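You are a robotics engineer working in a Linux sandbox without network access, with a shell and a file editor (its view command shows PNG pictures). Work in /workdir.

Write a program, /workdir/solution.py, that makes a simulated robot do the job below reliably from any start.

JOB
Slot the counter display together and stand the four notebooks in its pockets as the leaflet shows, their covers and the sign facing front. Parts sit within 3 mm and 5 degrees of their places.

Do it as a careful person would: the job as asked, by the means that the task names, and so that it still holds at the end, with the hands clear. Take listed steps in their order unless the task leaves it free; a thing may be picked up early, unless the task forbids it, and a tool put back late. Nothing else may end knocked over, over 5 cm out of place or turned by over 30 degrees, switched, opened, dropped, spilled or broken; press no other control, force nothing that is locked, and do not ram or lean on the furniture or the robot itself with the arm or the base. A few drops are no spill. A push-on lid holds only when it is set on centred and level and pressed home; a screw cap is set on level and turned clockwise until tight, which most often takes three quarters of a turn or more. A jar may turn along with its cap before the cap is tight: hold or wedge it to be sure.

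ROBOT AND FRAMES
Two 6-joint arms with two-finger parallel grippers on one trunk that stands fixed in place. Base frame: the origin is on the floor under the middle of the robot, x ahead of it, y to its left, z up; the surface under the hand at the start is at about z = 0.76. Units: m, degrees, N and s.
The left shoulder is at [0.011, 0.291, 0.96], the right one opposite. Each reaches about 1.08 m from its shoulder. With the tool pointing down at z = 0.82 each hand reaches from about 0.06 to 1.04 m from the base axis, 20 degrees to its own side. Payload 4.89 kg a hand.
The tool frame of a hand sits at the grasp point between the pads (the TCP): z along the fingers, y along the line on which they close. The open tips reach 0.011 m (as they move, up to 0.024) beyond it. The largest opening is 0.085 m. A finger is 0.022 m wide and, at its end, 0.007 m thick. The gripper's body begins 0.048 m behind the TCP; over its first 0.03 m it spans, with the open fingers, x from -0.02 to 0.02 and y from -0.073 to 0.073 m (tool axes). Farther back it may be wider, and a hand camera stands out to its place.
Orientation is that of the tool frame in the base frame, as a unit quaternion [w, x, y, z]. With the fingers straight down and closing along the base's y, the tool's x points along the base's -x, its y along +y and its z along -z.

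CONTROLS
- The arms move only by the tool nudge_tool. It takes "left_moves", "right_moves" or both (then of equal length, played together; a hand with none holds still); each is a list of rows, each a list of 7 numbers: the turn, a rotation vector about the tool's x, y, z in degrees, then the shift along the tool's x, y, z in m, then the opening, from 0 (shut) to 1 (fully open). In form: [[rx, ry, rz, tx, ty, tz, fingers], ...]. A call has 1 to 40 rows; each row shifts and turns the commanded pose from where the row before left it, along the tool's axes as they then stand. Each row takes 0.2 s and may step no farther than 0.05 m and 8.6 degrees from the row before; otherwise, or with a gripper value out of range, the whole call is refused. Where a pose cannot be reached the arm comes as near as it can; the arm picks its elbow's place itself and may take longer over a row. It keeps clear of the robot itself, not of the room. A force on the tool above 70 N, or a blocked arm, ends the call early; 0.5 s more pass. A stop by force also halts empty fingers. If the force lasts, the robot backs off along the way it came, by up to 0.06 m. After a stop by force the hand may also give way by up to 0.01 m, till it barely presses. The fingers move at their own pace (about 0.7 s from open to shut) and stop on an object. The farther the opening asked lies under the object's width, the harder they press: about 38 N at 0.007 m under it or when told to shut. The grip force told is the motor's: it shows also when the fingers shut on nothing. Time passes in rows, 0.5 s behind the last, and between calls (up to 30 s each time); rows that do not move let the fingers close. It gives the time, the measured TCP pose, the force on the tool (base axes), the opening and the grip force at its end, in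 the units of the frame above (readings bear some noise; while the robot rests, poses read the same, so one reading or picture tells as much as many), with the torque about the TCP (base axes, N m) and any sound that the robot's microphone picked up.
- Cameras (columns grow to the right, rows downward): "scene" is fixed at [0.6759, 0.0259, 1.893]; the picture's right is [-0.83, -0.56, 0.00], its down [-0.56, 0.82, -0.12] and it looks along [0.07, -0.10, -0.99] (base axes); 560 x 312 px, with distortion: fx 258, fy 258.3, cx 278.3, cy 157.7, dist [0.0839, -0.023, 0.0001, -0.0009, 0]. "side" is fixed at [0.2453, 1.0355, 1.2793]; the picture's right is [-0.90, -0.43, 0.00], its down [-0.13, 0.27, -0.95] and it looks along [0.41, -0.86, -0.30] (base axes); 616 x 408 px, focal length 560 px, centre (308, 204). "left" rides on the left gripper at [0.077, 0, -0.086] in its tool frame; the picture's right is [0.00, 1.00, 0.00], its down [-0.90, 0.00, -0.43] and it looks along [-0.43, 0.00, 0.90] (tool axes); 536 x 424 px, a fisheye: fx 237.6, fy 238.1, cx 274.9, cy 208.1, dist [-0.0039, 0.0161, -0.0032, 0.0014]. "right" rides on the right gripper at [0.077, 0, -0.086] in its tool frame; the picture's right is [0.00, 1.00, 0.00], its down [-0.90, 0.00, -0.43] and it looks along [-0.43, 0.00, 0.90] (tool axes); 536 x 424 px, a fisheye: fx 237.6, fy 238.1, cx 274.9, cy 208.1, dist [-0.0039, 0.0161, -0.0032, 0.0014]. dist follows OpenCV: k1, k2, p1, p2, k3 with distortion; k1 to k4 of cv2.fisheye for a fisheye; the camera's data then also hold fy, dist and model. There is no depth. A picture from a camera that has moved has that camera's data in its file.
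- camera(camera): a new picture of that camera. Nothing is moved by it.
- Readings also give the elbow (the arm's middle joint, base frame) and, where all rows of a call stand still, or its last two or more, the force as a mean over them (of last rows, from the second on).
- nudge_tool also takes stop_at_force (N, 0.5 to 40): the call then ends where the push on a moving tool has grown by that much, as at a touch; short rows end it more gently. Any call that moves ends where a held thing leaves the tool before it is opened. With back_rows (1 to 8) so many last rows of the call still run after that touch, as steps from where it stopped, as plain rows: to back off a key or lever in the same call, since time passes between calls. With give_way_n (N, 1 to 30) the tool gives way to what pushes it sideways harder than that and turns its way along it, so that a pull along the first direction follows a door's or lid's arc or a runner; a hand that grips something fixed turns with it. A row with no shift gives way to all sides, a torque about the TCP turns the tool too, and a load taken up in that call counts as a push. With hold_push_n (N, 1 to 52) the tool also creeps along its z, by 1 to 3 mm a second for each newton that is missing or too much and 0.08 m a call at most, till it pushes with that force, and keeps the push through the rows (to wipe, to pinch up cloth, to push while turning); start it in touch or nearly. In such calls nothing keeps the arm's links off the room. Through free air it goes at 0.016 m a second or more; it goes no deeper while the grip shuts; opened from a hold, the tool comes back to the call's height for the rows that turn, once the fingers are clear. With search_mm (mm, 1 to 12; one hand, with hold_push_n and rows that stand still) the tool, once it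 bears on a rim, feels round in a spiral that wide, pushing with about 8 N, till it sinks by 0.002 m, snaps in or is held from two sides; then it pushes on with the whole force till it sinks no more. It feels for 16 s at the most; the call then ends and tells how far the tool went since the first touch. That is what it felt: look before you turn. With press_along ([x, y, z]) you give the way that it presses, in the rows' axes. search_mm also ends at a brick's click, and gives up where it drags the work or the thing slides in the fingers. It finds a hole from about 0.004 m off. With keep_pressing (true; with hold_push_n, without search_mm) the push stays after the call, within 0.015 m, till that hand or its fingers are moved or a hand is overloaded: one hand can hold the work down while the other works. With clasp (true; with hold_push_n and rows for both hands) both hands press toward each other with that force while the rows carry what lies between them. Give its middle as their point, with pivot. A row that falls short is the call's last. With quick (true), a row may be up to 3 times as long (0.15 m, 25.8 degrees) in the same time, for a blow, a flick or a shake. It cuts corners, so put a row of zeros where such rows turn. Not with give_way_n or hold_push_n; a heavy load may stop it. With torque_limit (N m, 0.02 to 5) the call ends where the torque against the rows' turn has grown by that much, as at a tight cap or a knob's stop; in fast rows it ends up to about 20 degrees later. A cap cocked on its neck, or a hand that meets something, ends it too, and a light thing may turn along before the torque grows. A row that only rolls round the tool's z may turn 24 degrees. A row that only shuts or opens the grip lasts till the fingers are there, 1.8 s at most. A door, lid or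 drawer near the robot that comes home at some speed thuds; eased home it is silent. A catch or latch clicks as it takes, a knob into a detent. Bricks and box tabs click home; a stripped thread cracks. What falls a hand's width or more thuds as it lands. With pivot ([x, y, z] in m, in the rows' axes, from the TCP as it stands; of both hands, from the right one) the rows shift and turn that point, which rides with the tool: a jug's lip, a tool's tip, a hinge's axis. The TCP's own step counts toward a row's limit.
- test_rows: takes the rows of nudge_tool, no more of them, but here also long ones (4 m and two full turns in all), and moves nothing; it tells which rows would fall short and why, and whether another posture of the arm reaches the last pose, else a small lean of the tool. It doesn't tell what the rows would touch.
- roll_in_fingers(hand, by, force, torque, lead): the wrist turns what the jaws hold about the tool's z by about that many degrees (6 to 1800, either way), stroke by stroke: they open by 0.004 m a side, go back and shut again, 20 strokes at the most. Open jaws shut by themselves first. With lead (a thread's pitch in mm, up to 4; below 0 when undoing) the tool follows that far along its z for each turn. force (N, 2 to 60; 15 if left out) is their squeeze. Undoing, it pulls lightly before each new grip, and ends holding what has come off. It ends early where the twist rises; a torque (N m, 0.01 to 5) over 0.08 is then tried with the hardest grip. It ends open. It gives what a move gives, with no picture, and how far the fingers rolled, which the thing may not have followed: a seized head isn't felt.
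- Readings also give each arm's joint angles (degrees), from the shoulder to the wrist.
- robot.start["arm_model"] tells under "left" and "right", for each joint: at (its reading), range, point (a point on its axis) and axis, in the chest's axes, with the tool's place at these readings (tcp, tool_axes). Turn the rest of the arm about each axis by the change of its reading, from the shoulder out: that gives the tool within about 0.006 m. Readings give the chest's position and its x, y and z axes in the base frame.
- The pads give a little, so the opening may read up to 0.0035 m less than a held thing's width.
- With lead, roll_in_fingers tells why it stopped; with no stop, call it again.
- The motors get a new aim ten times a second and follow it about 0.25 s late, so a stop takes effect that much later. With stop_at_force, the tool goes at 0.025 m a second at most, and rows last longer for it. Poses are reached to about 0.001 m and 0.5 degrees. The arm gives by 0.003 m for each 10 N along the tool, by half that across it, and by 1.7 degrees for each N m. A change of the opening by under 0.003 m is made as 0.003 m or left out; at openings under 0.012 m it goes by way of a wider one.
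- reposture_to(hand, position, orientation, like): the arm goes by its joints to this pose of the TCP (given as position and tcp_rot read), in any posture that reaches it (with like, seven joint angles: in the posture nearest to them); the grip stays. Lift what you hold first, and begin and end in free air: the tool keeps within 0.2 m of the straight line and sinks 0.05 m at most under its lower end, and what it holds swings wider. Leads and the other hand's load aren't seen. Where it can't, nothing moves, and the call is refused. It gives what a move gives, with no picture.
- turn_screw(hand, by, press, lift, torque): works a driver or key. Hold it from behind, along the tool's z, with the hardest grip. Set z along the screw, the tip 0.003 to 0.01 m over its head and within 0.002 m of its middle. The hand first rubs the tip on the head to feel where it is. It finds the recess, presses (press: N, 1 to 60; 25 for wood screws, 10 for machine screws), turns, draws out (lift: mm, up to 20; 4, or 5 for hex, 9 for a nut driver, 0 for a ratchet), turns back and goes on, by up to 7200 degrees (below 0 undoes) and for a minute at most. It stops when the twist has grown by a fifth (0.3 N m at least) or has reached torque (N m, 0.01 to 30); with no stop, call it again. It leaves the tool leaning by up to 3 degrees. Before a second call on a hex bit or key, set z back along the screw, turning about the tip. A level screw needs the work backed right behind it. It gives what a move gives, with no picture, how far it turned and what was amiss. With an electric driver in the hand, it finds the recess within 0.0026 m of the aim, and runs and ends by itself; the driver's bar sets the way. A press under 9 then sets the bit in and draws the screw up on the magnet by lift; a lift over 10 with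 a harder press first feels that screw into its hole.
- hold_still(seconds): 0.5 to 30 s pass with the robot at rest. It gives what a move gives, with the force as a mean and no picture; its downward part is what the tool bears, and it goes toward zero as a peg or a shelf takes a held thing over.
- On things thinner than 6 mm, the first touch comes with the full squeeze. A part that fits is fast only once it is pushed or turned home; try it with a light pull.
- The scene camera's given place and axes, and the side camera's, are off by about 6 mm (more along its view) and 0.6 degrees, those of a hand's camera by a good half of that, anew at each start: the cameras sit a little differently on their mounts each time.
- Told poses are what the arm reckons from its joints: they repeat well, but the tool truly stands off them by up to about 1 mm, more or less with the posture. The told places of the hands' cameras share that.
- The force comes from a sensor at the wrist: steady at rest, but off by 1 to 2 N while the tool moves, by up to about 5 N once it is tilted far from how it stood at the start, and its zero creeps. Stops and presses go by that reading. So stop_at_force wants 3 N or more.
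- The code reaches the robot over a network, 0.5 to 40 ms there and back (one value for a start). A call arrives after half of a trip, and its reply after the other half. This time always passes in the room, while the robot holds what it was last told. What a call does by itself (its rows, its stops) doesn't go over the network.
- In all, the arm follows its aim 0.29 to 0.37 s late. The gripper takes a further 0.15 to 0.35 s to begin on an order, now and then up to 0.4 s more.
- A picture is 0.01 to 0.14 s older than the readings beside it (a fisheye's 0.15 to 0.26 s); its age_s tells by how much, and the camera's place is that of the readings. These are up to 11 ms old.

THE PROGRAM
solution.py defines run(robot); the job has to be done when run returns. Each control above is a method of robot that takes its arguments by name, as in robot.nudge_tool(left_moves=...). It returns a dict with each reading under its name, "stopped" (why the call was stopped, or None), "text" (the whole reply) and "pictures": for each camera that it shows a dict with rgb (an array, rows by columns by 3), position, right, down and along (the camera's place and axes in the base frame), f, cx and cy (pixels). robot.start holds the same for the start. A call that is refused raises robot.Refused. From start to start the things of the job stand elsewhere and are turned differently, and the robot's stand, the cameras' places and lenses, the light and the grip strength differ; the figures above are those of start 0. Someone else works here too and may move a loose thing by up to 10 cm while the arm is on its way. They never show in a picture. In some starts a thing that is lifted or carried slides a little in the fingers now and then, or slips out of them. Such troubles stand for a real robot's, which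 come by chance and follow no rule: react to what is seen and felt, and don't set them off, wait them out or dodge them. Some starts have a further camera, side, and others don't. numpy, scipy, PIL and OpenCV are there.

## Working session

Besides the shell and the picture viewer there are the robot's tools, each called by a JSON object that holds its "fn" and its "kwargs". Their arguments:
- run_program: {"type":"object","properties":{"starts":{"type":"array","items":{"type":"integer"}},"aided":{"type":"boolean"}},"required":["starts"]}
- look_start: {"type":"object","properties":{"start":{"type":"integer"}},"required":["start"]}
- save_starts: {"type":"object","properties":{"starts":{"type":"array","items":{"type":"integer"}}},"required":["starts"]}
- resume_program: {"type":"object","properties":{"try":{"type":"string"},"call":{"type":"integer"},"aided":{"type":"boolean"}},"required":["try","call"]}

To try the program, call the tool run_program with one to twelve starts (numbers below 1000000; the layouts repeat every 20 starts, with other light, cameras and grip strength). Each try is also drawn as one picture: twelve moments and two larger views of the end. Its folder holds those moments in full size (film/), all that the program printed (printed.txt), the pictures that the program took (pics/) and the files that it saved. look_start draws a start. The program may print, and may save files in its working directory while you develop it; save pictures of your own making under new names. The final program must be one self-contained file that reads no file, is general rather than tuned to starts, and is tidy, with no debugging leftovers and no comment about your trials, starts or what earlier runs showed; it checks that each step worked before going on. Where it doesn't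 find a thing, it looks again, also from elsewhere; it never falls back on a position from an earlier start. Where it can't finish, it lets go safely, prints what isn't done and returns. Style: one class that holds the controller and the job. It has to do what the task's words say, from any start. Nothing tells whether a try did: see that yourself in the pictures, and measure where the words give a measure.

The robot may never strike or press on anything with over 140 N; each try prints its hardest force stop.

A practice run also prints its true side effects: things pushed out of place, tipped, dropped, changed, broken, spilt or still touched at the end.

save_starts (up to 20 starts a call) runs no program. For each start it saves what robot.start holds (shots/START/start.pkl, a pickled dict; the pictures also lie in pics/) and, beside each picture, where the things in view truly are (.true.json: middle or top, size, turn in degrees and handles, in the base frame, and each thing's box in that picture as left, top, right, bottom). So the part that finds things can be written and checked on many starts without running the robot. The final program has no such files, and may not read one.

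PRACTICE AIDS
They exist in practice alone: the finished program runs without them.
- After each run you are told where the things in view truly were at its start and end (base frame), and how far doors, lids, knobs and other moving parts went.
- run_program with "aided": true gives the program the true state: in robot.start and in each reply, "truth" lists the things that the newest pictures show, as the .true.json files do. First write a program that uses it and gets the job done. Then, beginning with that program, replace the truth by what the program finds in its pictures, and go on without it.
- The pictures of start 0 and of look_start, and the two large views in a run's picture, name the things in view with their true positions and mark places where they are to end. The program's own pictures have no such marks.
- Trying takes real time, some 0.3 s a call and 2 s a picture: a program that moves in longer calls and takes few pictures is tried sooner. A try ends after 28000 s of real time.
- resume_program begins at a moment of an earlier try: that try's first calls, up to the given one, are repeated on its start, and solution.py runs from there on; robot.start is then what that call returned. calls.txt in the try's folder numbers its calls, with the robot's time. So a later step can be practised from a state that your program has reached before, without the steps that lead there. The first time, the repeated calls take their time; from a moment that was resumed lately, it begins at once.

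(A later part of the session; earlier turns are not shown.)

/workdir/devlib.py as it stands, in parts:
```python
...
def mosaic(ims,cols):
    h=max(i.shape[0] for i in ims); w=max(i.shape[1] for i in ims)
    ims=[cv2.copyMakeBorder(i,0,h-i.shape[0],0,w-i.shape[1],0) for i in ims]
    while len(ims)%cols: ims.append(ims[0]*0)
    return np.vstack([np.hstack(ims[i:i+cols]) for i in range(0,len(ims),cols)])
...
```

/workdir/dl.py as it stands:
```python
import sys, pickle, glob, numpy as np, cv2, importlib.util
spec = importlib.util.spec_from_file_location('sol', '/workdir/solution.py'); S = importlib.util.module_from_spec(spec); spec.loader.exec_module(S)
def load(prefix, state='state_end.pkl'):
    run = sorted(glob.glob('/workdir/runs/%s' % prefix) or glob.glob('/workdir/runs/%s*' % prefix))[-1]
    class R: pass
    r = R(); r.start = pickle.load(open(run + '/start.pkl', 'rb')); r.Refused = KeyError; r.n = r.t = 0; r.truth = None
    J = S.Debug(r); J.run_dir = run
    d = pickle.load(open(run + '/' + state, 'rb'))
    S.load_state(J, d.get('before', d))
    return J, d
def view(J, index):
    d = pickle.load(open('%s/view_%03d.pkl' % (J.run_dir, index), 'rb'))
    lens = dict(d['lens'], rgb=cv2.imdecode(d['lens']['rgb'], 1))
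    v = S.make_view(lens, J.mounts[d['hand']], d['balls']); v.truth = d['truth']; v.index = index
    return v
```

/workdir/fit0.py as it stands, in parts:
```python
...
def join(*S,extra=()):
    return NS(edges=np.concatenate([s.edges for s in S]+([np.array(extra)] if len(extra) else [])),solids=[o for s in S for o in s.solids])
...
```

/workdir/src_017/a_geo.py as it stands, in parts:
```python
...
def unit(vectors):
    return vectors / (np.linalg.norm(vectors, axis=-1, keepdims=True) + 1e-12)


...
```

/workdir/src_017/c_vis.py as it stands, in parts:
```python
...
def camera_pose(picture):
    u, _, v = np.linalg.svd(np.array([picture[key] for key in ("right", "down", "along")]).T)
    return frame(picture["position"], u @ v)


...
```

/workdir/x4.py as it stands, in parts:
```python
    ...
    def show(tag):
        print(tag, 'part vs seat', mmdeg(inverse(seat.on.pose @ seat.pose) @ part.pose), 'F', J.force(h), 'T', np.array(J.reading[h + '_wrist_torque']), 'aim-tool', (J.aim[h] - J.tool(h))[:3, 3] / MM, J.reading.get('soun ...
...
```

View /workdir/v/show.png

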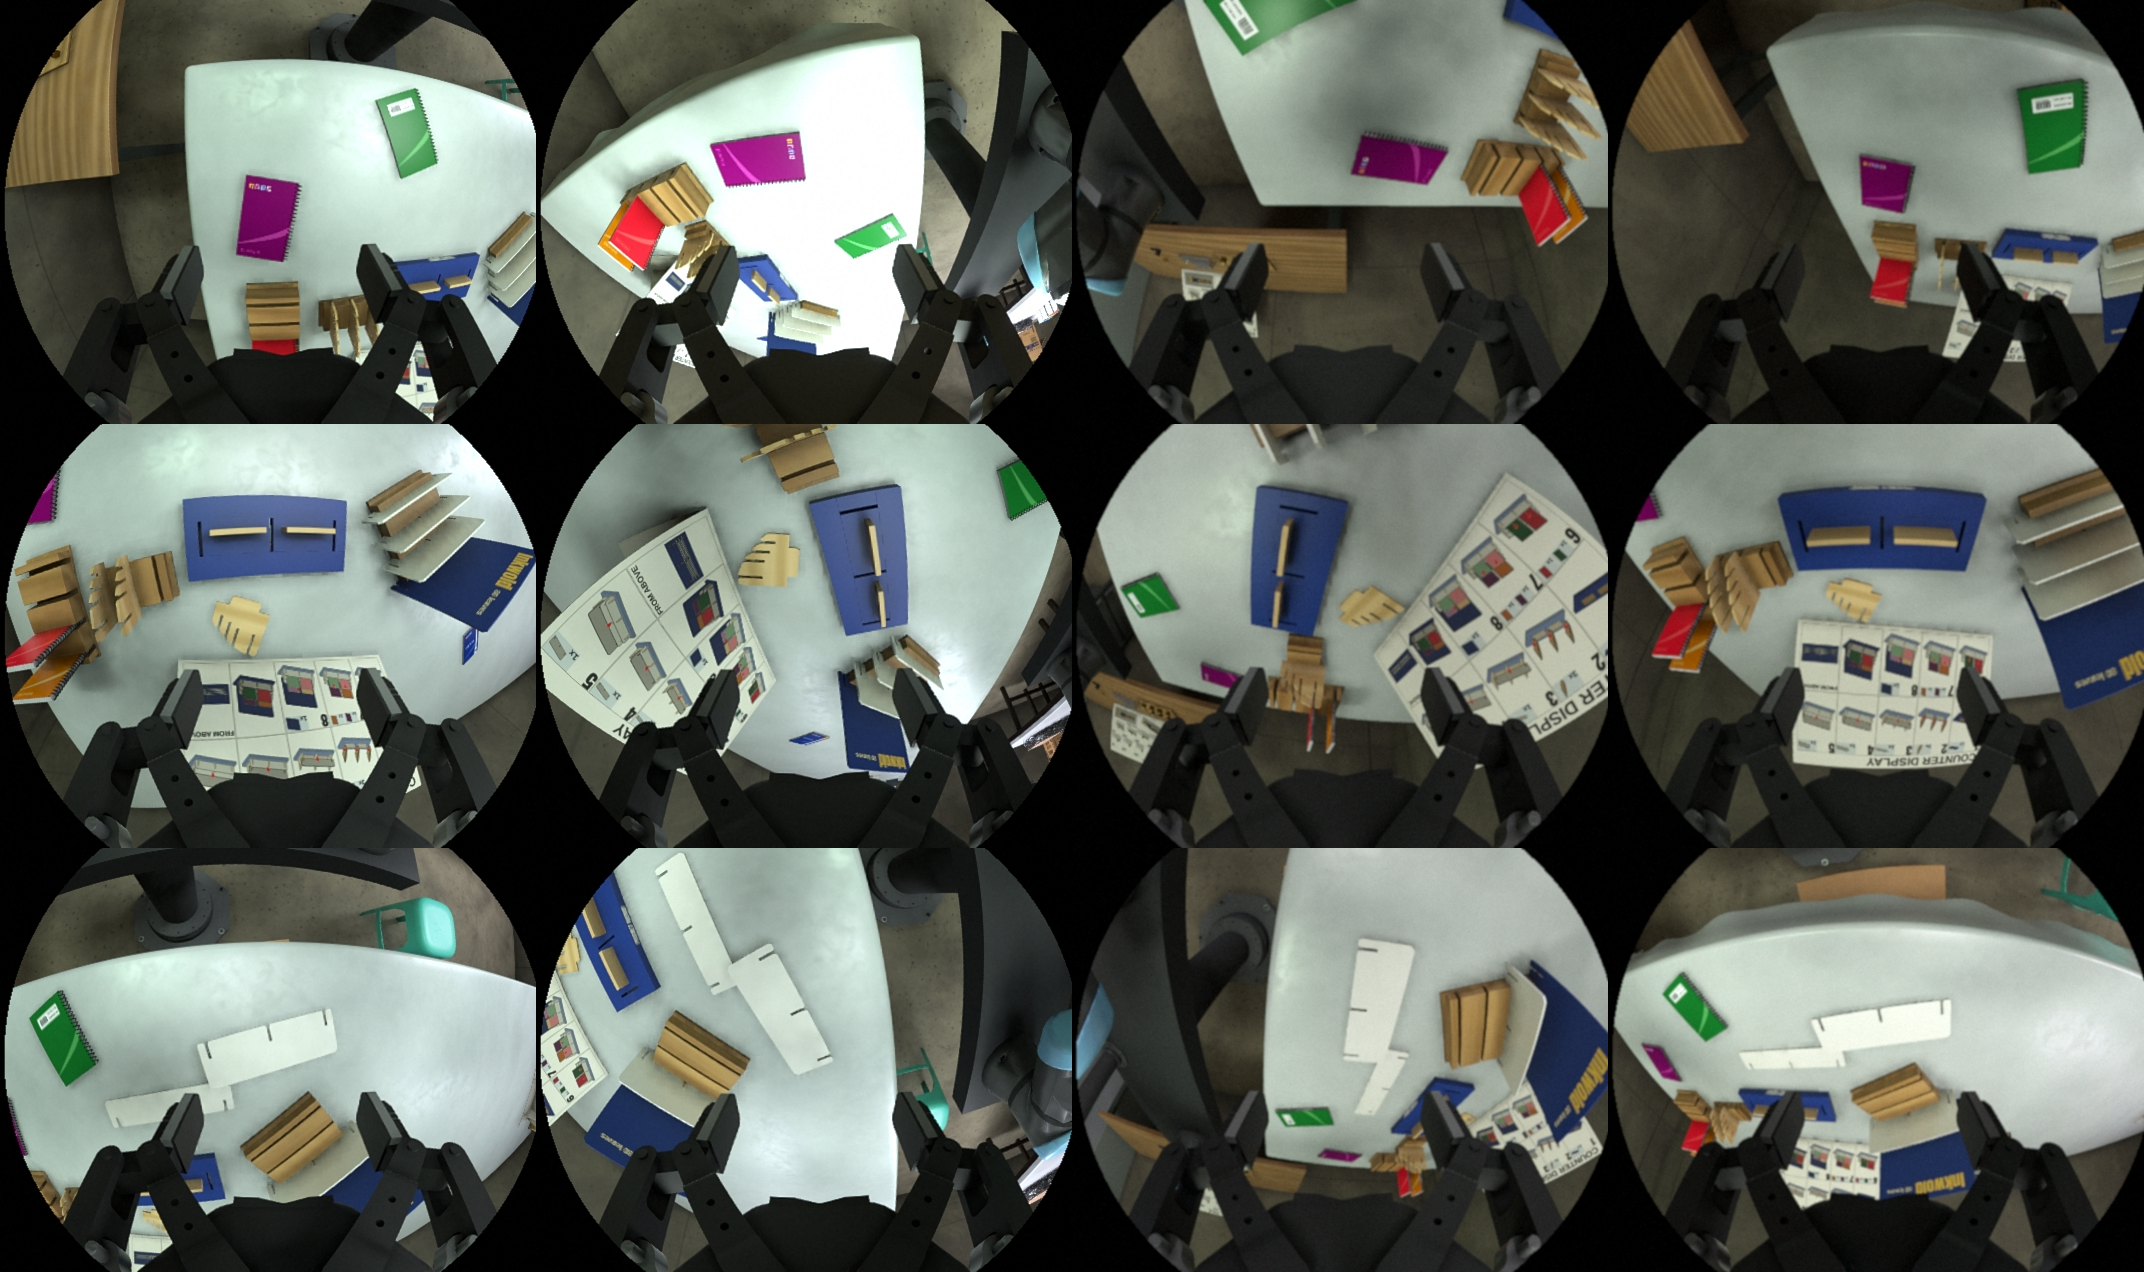

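```bash
cd /workdir && cat > t_warm.py <<'EOF'
from dl import *
exec(open('devlib.py').read().split('def mosaic')[1].join(['def mosaic','']))
ims=[]
for run in ('021_start9','021_start14'):
    J,d=load(run,'case_024_trace.pkl')
    row=[];row2=[]
    for i in d['views'][:4]:
        rgb=view(J,i).lens['rgb']
        smooth = cv2.GaussianBlur(rgb.astype(np.float32), (0, 0), 1.5)
        _, saturation, value = cv2.split(cv2.cvtColor(smooth, cv2.COLOR_RGB2HSV))
        pale = (saturation < 0.25) & (value < 248)
        pale &= value >= 0.7 * np.percentile(value[pale], 95)
        n=smooth/np.median(smooth[pale],0)
        warm=(n[...,0]-n[...,2])/(n.mean(2)+1e-3)
        row.append(rgb[...,::-1]); row2.append(cv2.applyColorMap(np.clip(128+warm*1280,0,255).astype(np.uint8),cv2.COLORMAP_JET)*(n.mean(2)>0.35)[...,None].astype(np.uint8))
    ims+=row2 if run.endswith('9') else row+row2
cv2.imwrite('v/show.png',mosaic(ims,4))
EOF
python3 t_warm.py
```

```text
(no output)
```

View /workdir/v/show.png

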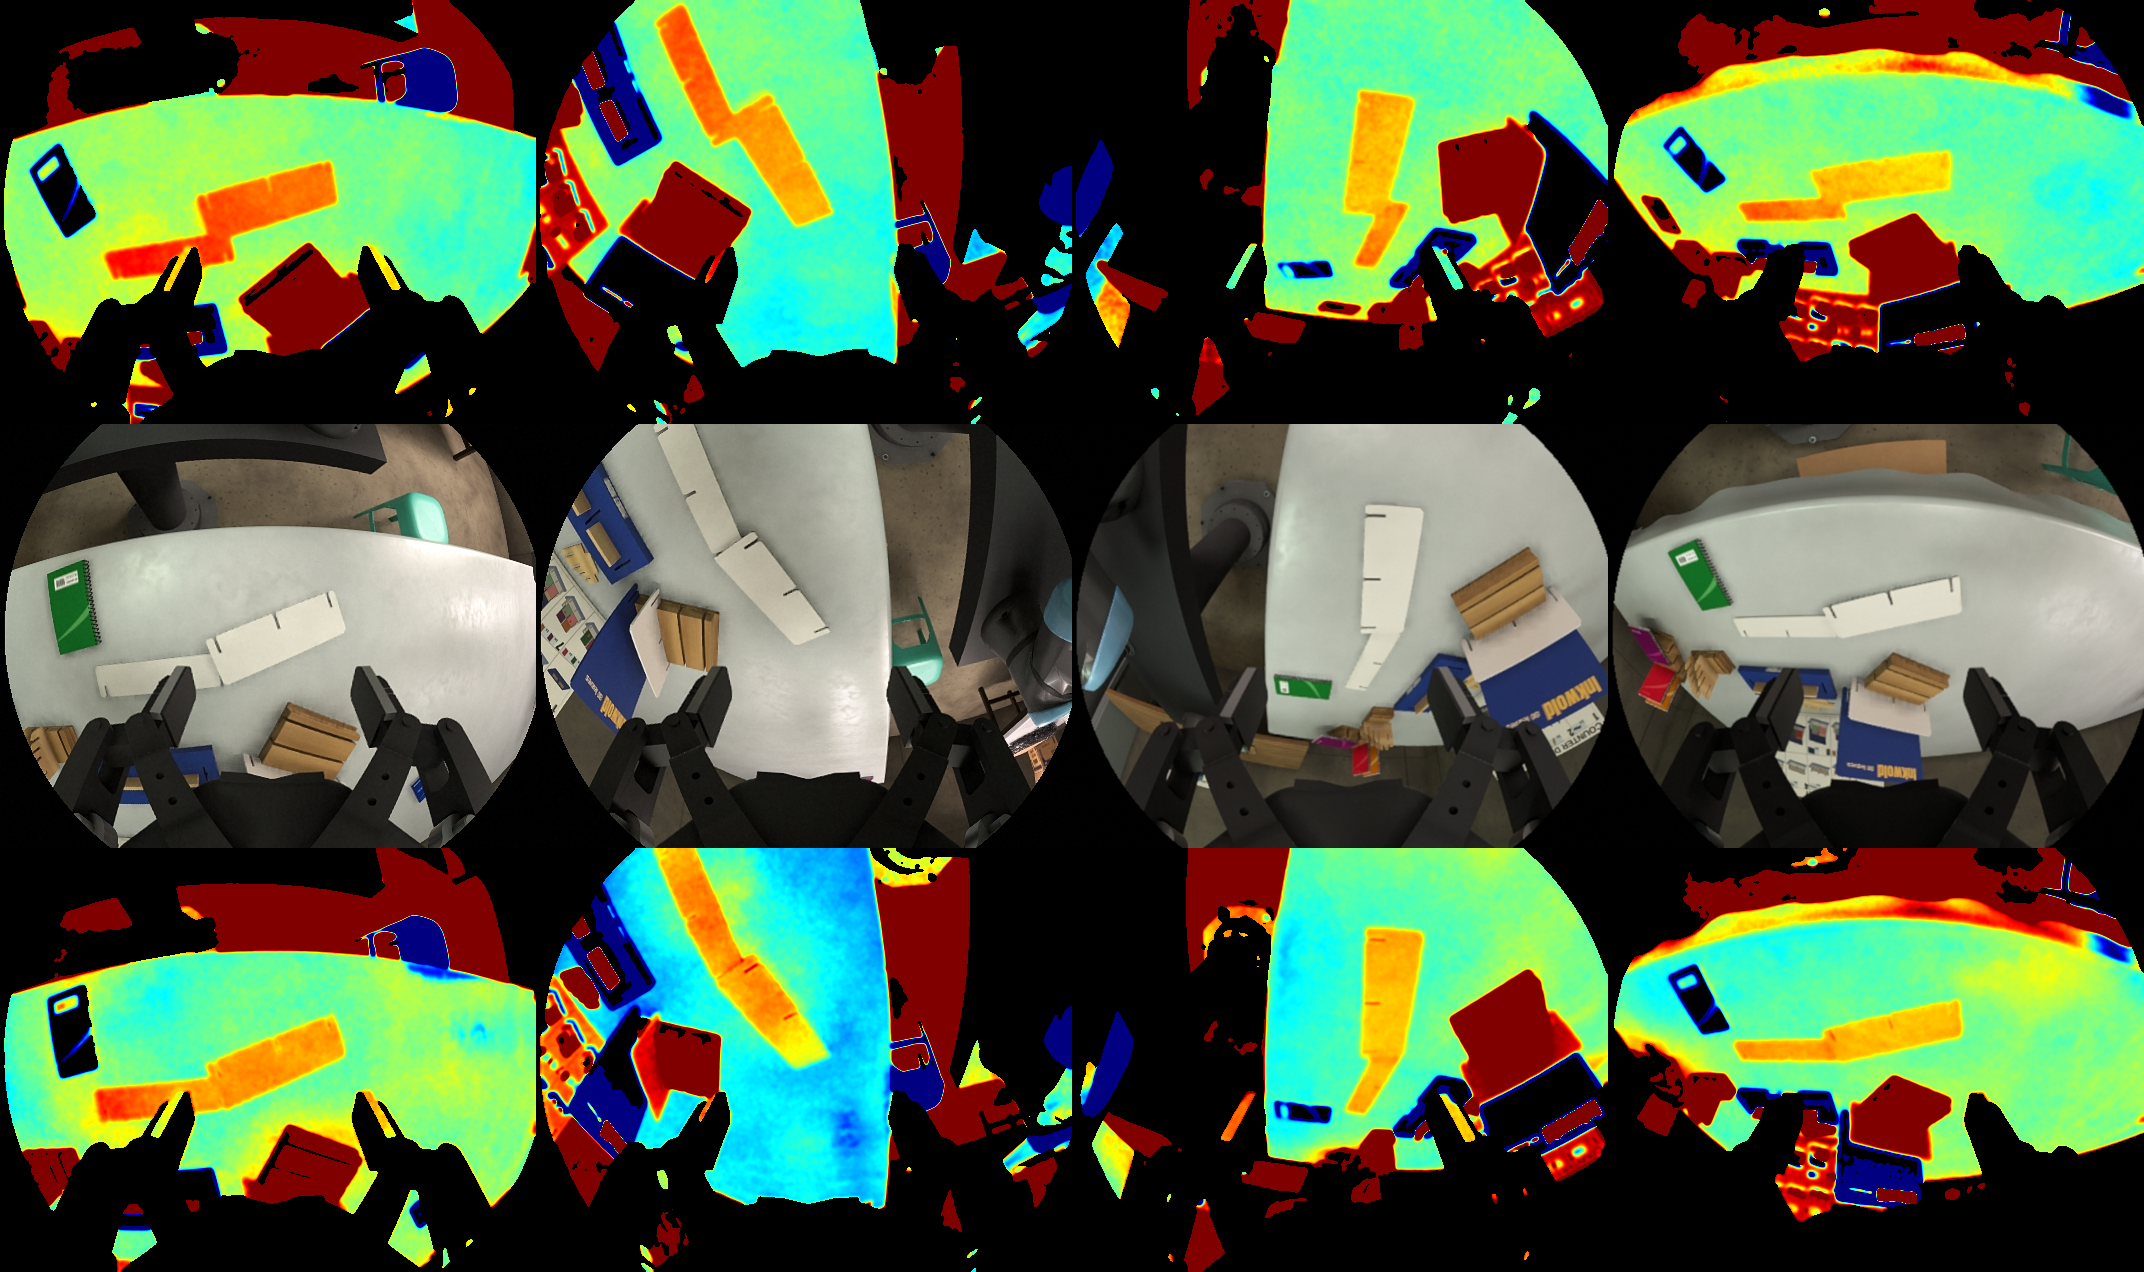

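```bash
cd /workdir && cat > t_show2.py <<'EOF'
from dl import *
exec(open('devlib.py').read().split('def mosaic')[1].join(['def mosaic','']))
J,d=load(sys.argv[1],'case_018_trace.pkl')
ims=[view(J,int(i)).lens['rgb'][...,::-1] for i in sys.argv[2:]]
cv2.imwrite('v/show.png',mosaic(ims,4))
EOF
python3 t_show2.py 021_start9 1 2 3 4 5 6 7 8 9 10 11 12
```

```text
(no output)
```

View /workdir/v/show.png

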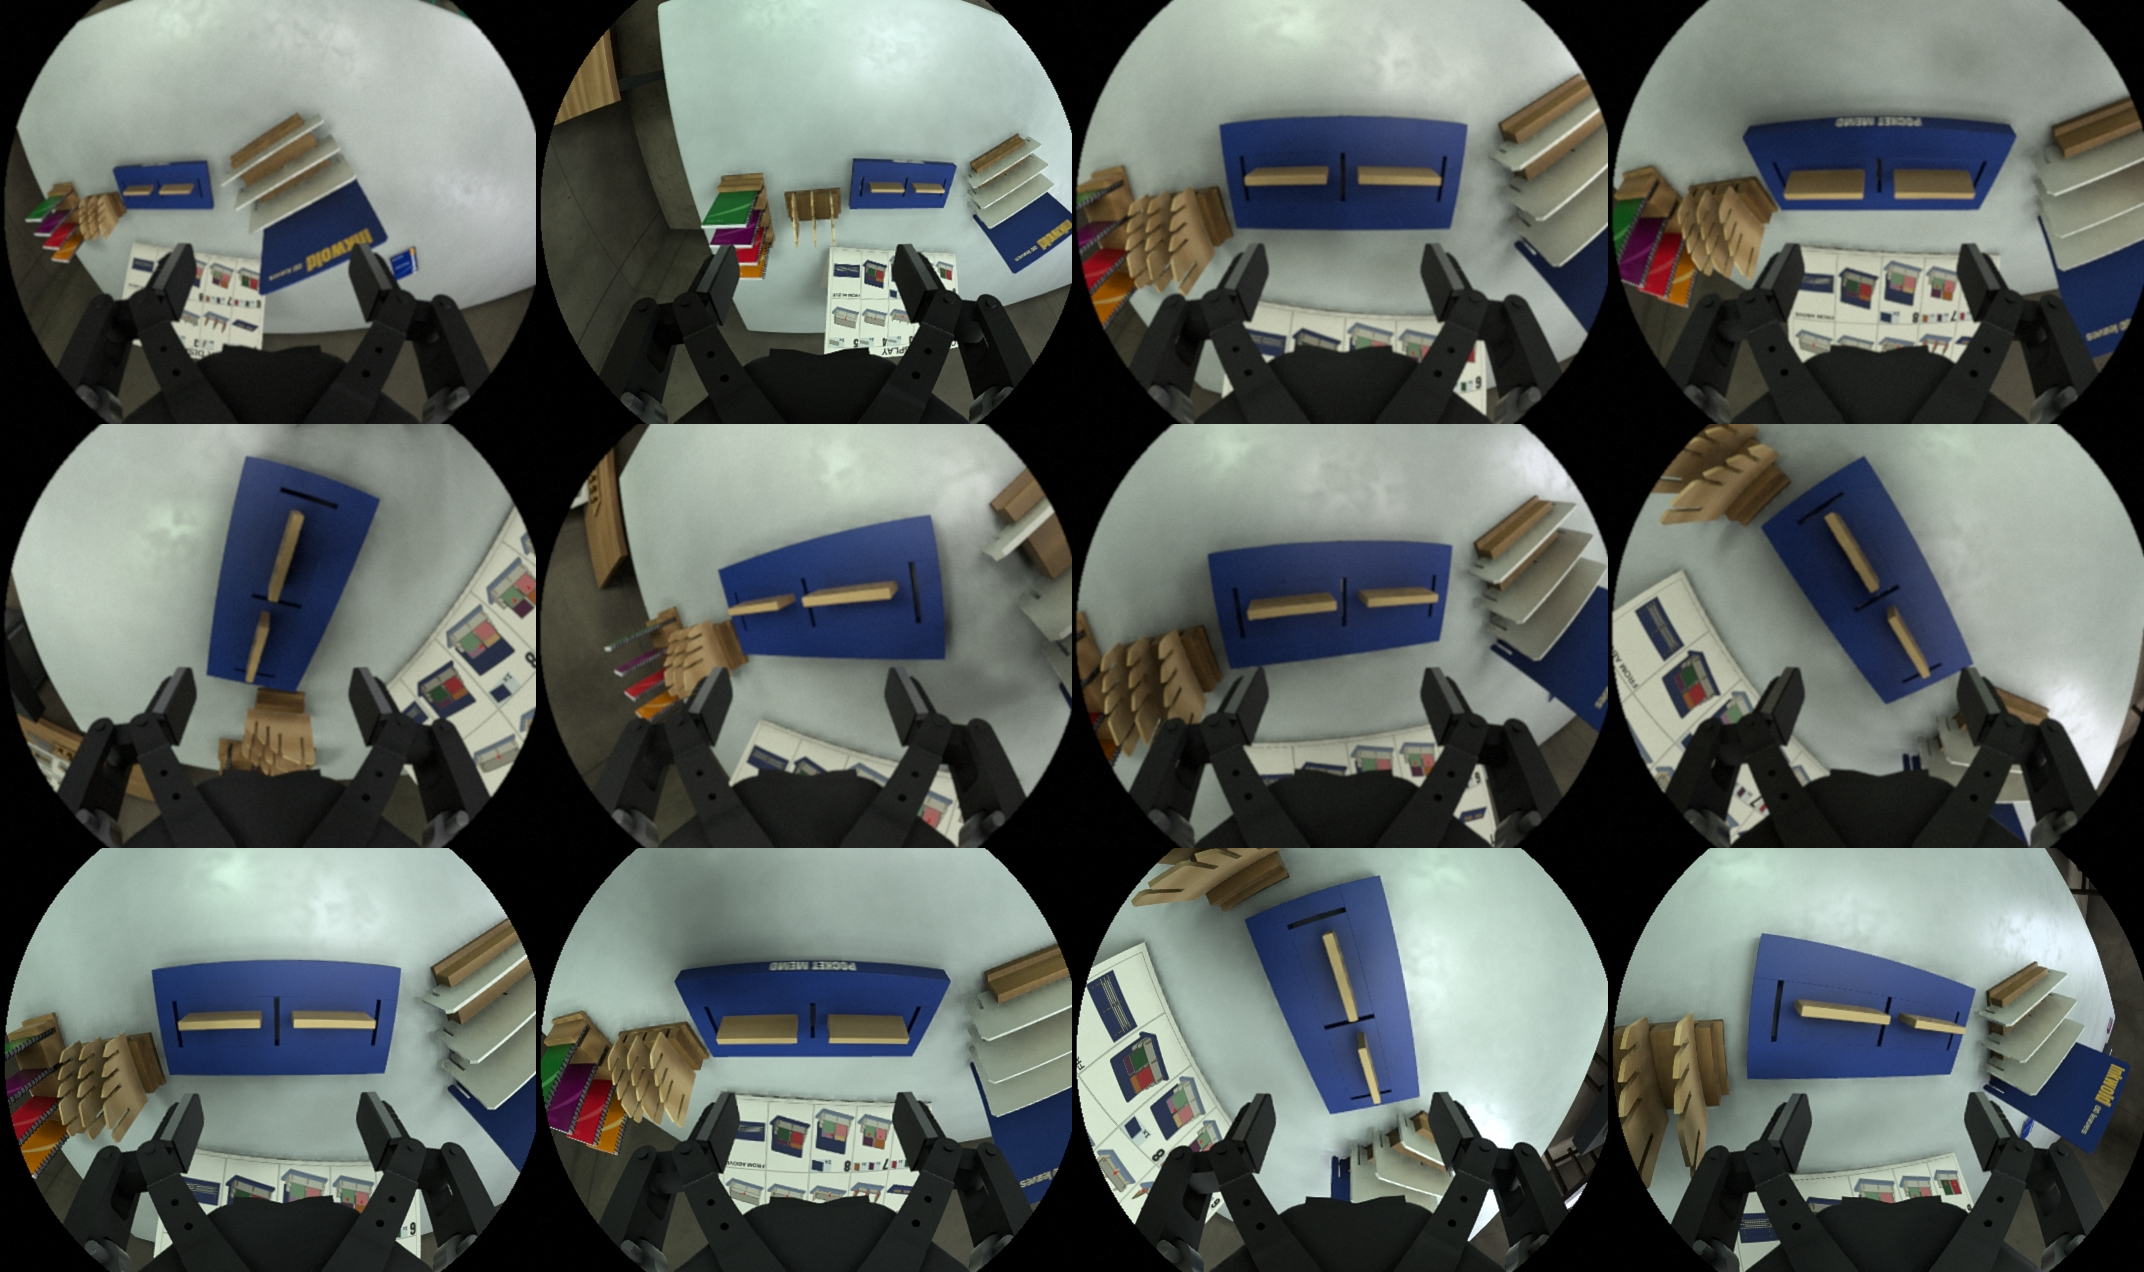

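```bash
cd /workdir && cat > t_leaf.py <<'EOF'
import glob
exec(''.join(open(f).read() for f in sorted(glob.glob('src/[a-c]_*.py')))+open('devlib.py').read())
d=load('shots/0/start.pkl')
a=cv2.resize(d['pictures']['scene']['rgb'][20:190,110:280,::-1],None,fx=5,fy=5,interpolation=cv2.INTER_CUBIC)
b=cv2.resize(d['pictures']['side']['rgb'][100:290,80:290,::-1],None,fx=5,fy=5,interpolation=cv2.INTER_CUBIC)
cv2.imwrite('v/show.png',mosaic([a,b],2))
EOF
python3 t_leaf.py
```

```text
(no output)
```

View /workdir/v/show.png

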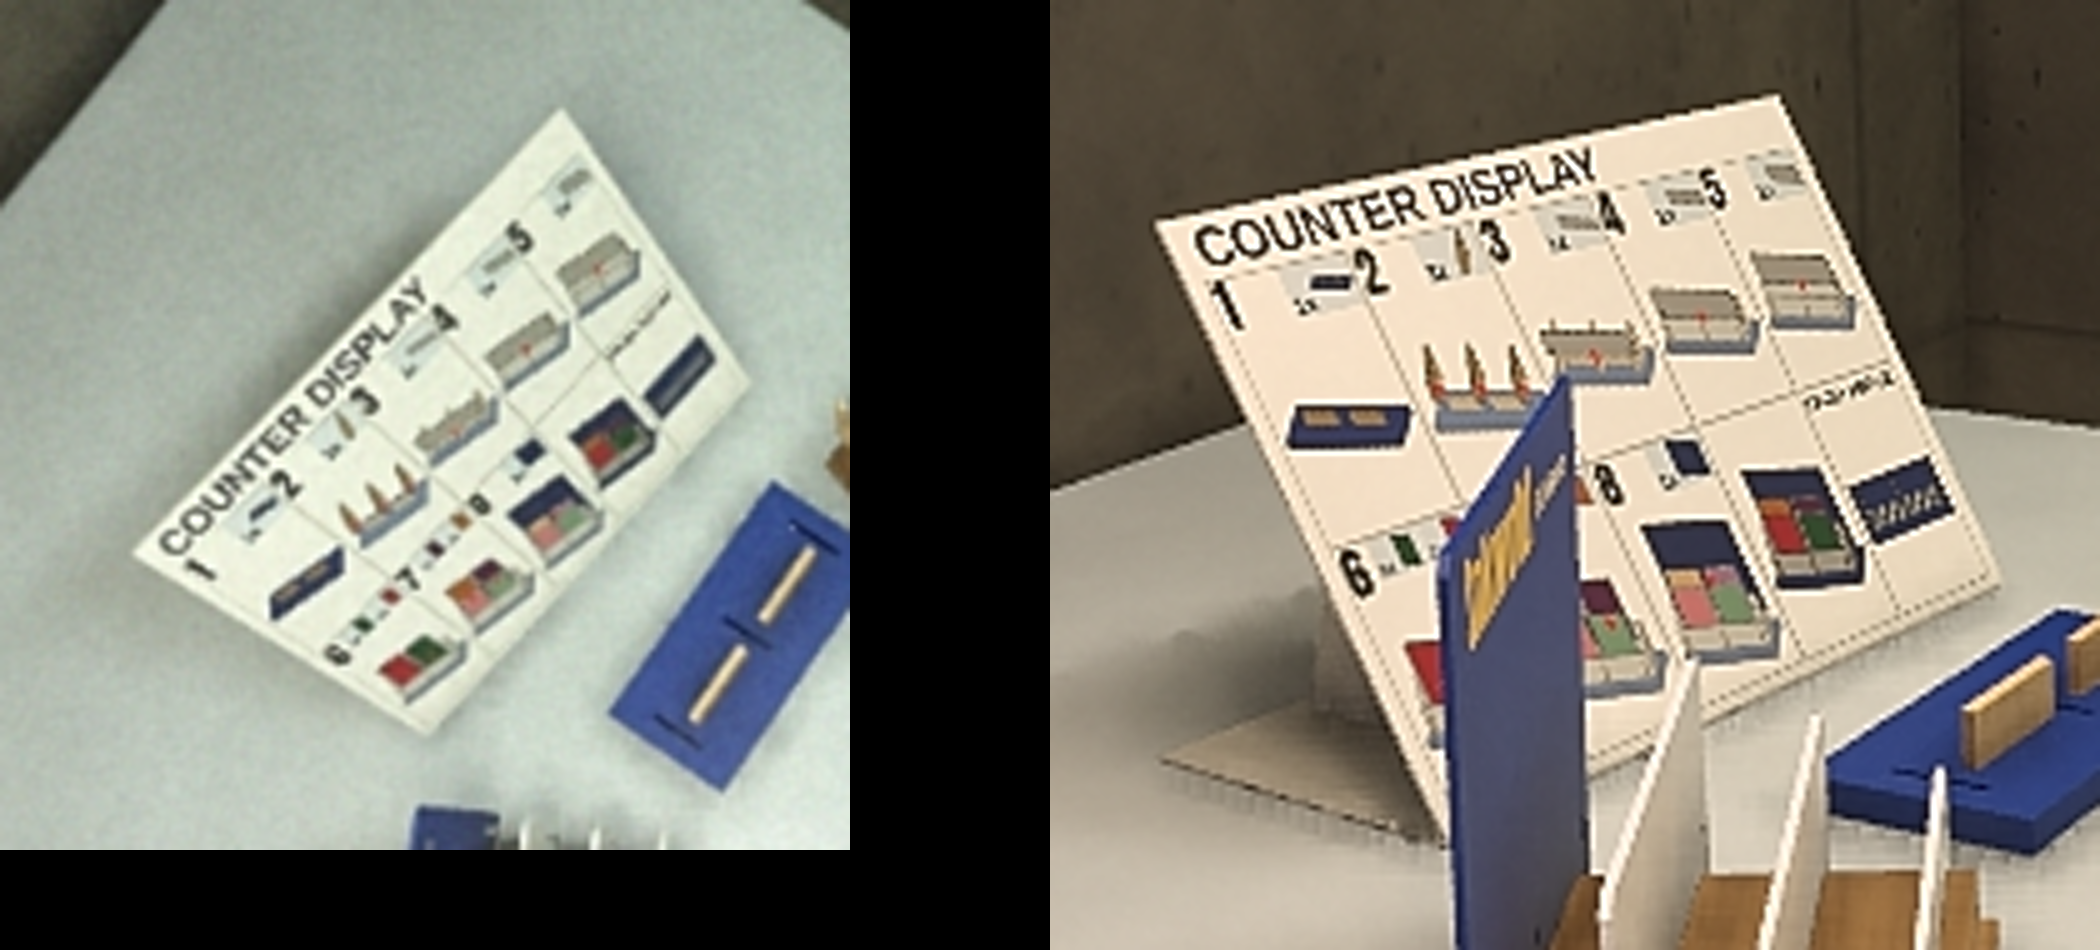

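```bash
cd /workdir && cat >> t_leaf.py <<'EOF'
def ray(p,uv):
    K=np.array([[p['f'],0,p['cx']],[0,p.get('fy',p['f']),p['cy']],[0,0,1]])
    n=cv2.undistortPoints(np.array([[uv]],float),K,np.array(p.get('dist',[0]*5),float))[0,0]
    T=camera_pose(p); return T[:3,3],unit(T[:3,:3]@np.r_[n,1])
P=[]
for s,t in (((131,552),(1153,221)),((561,107),(1778,93)),((752,384),(2002,588)),((428,739),(1452,845))):
    A=np.zeros((3,3));b=np.zeros(3)
    for o,r in (ray(d['pictures']['scene'],(110+s[0]/5-.5,20+s[1]/5-.5)),ray(d['pictures']['side'],(80+(t[0]-1050)/5-.5,100+t[1]/5-.5))):
        M=np.eye(3)-np.outer(r,r);A+=M;b+=M@o
    P.append(np.linalg.solve(A,b)); print(P[-1]*1000)
for i in range(4):
    v=P[(i+1)%4]-P[i]; print(np.linalg.norm(v)*1000,np.hypot(*v[:2])*1000,v[2]*1000)
o,r=ray(d['pictures']['side'],(80+(1160-1050)/5,100+762/5)); print((o+r*(0.762-o[2])/r[2])*1000)
EOF
python3 t_leaf.py
```

```text
[1181.72  128.7  1031.62]
[1129.37 -288.86 1033.24]
[ 980.66 -271.    766.57]
[1027.67  148.65  769.94]
420.8367865151288 420.8336509739904 1.624528325916197
305.8550984735911 149.77976293901656 -266.67089056779724
422.2857340832388 422.27231229695593 3.366820102411072
304.31324098772313 155.3395180439588 261.67954213946996
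[1227.39  119.7   762.  ]
```

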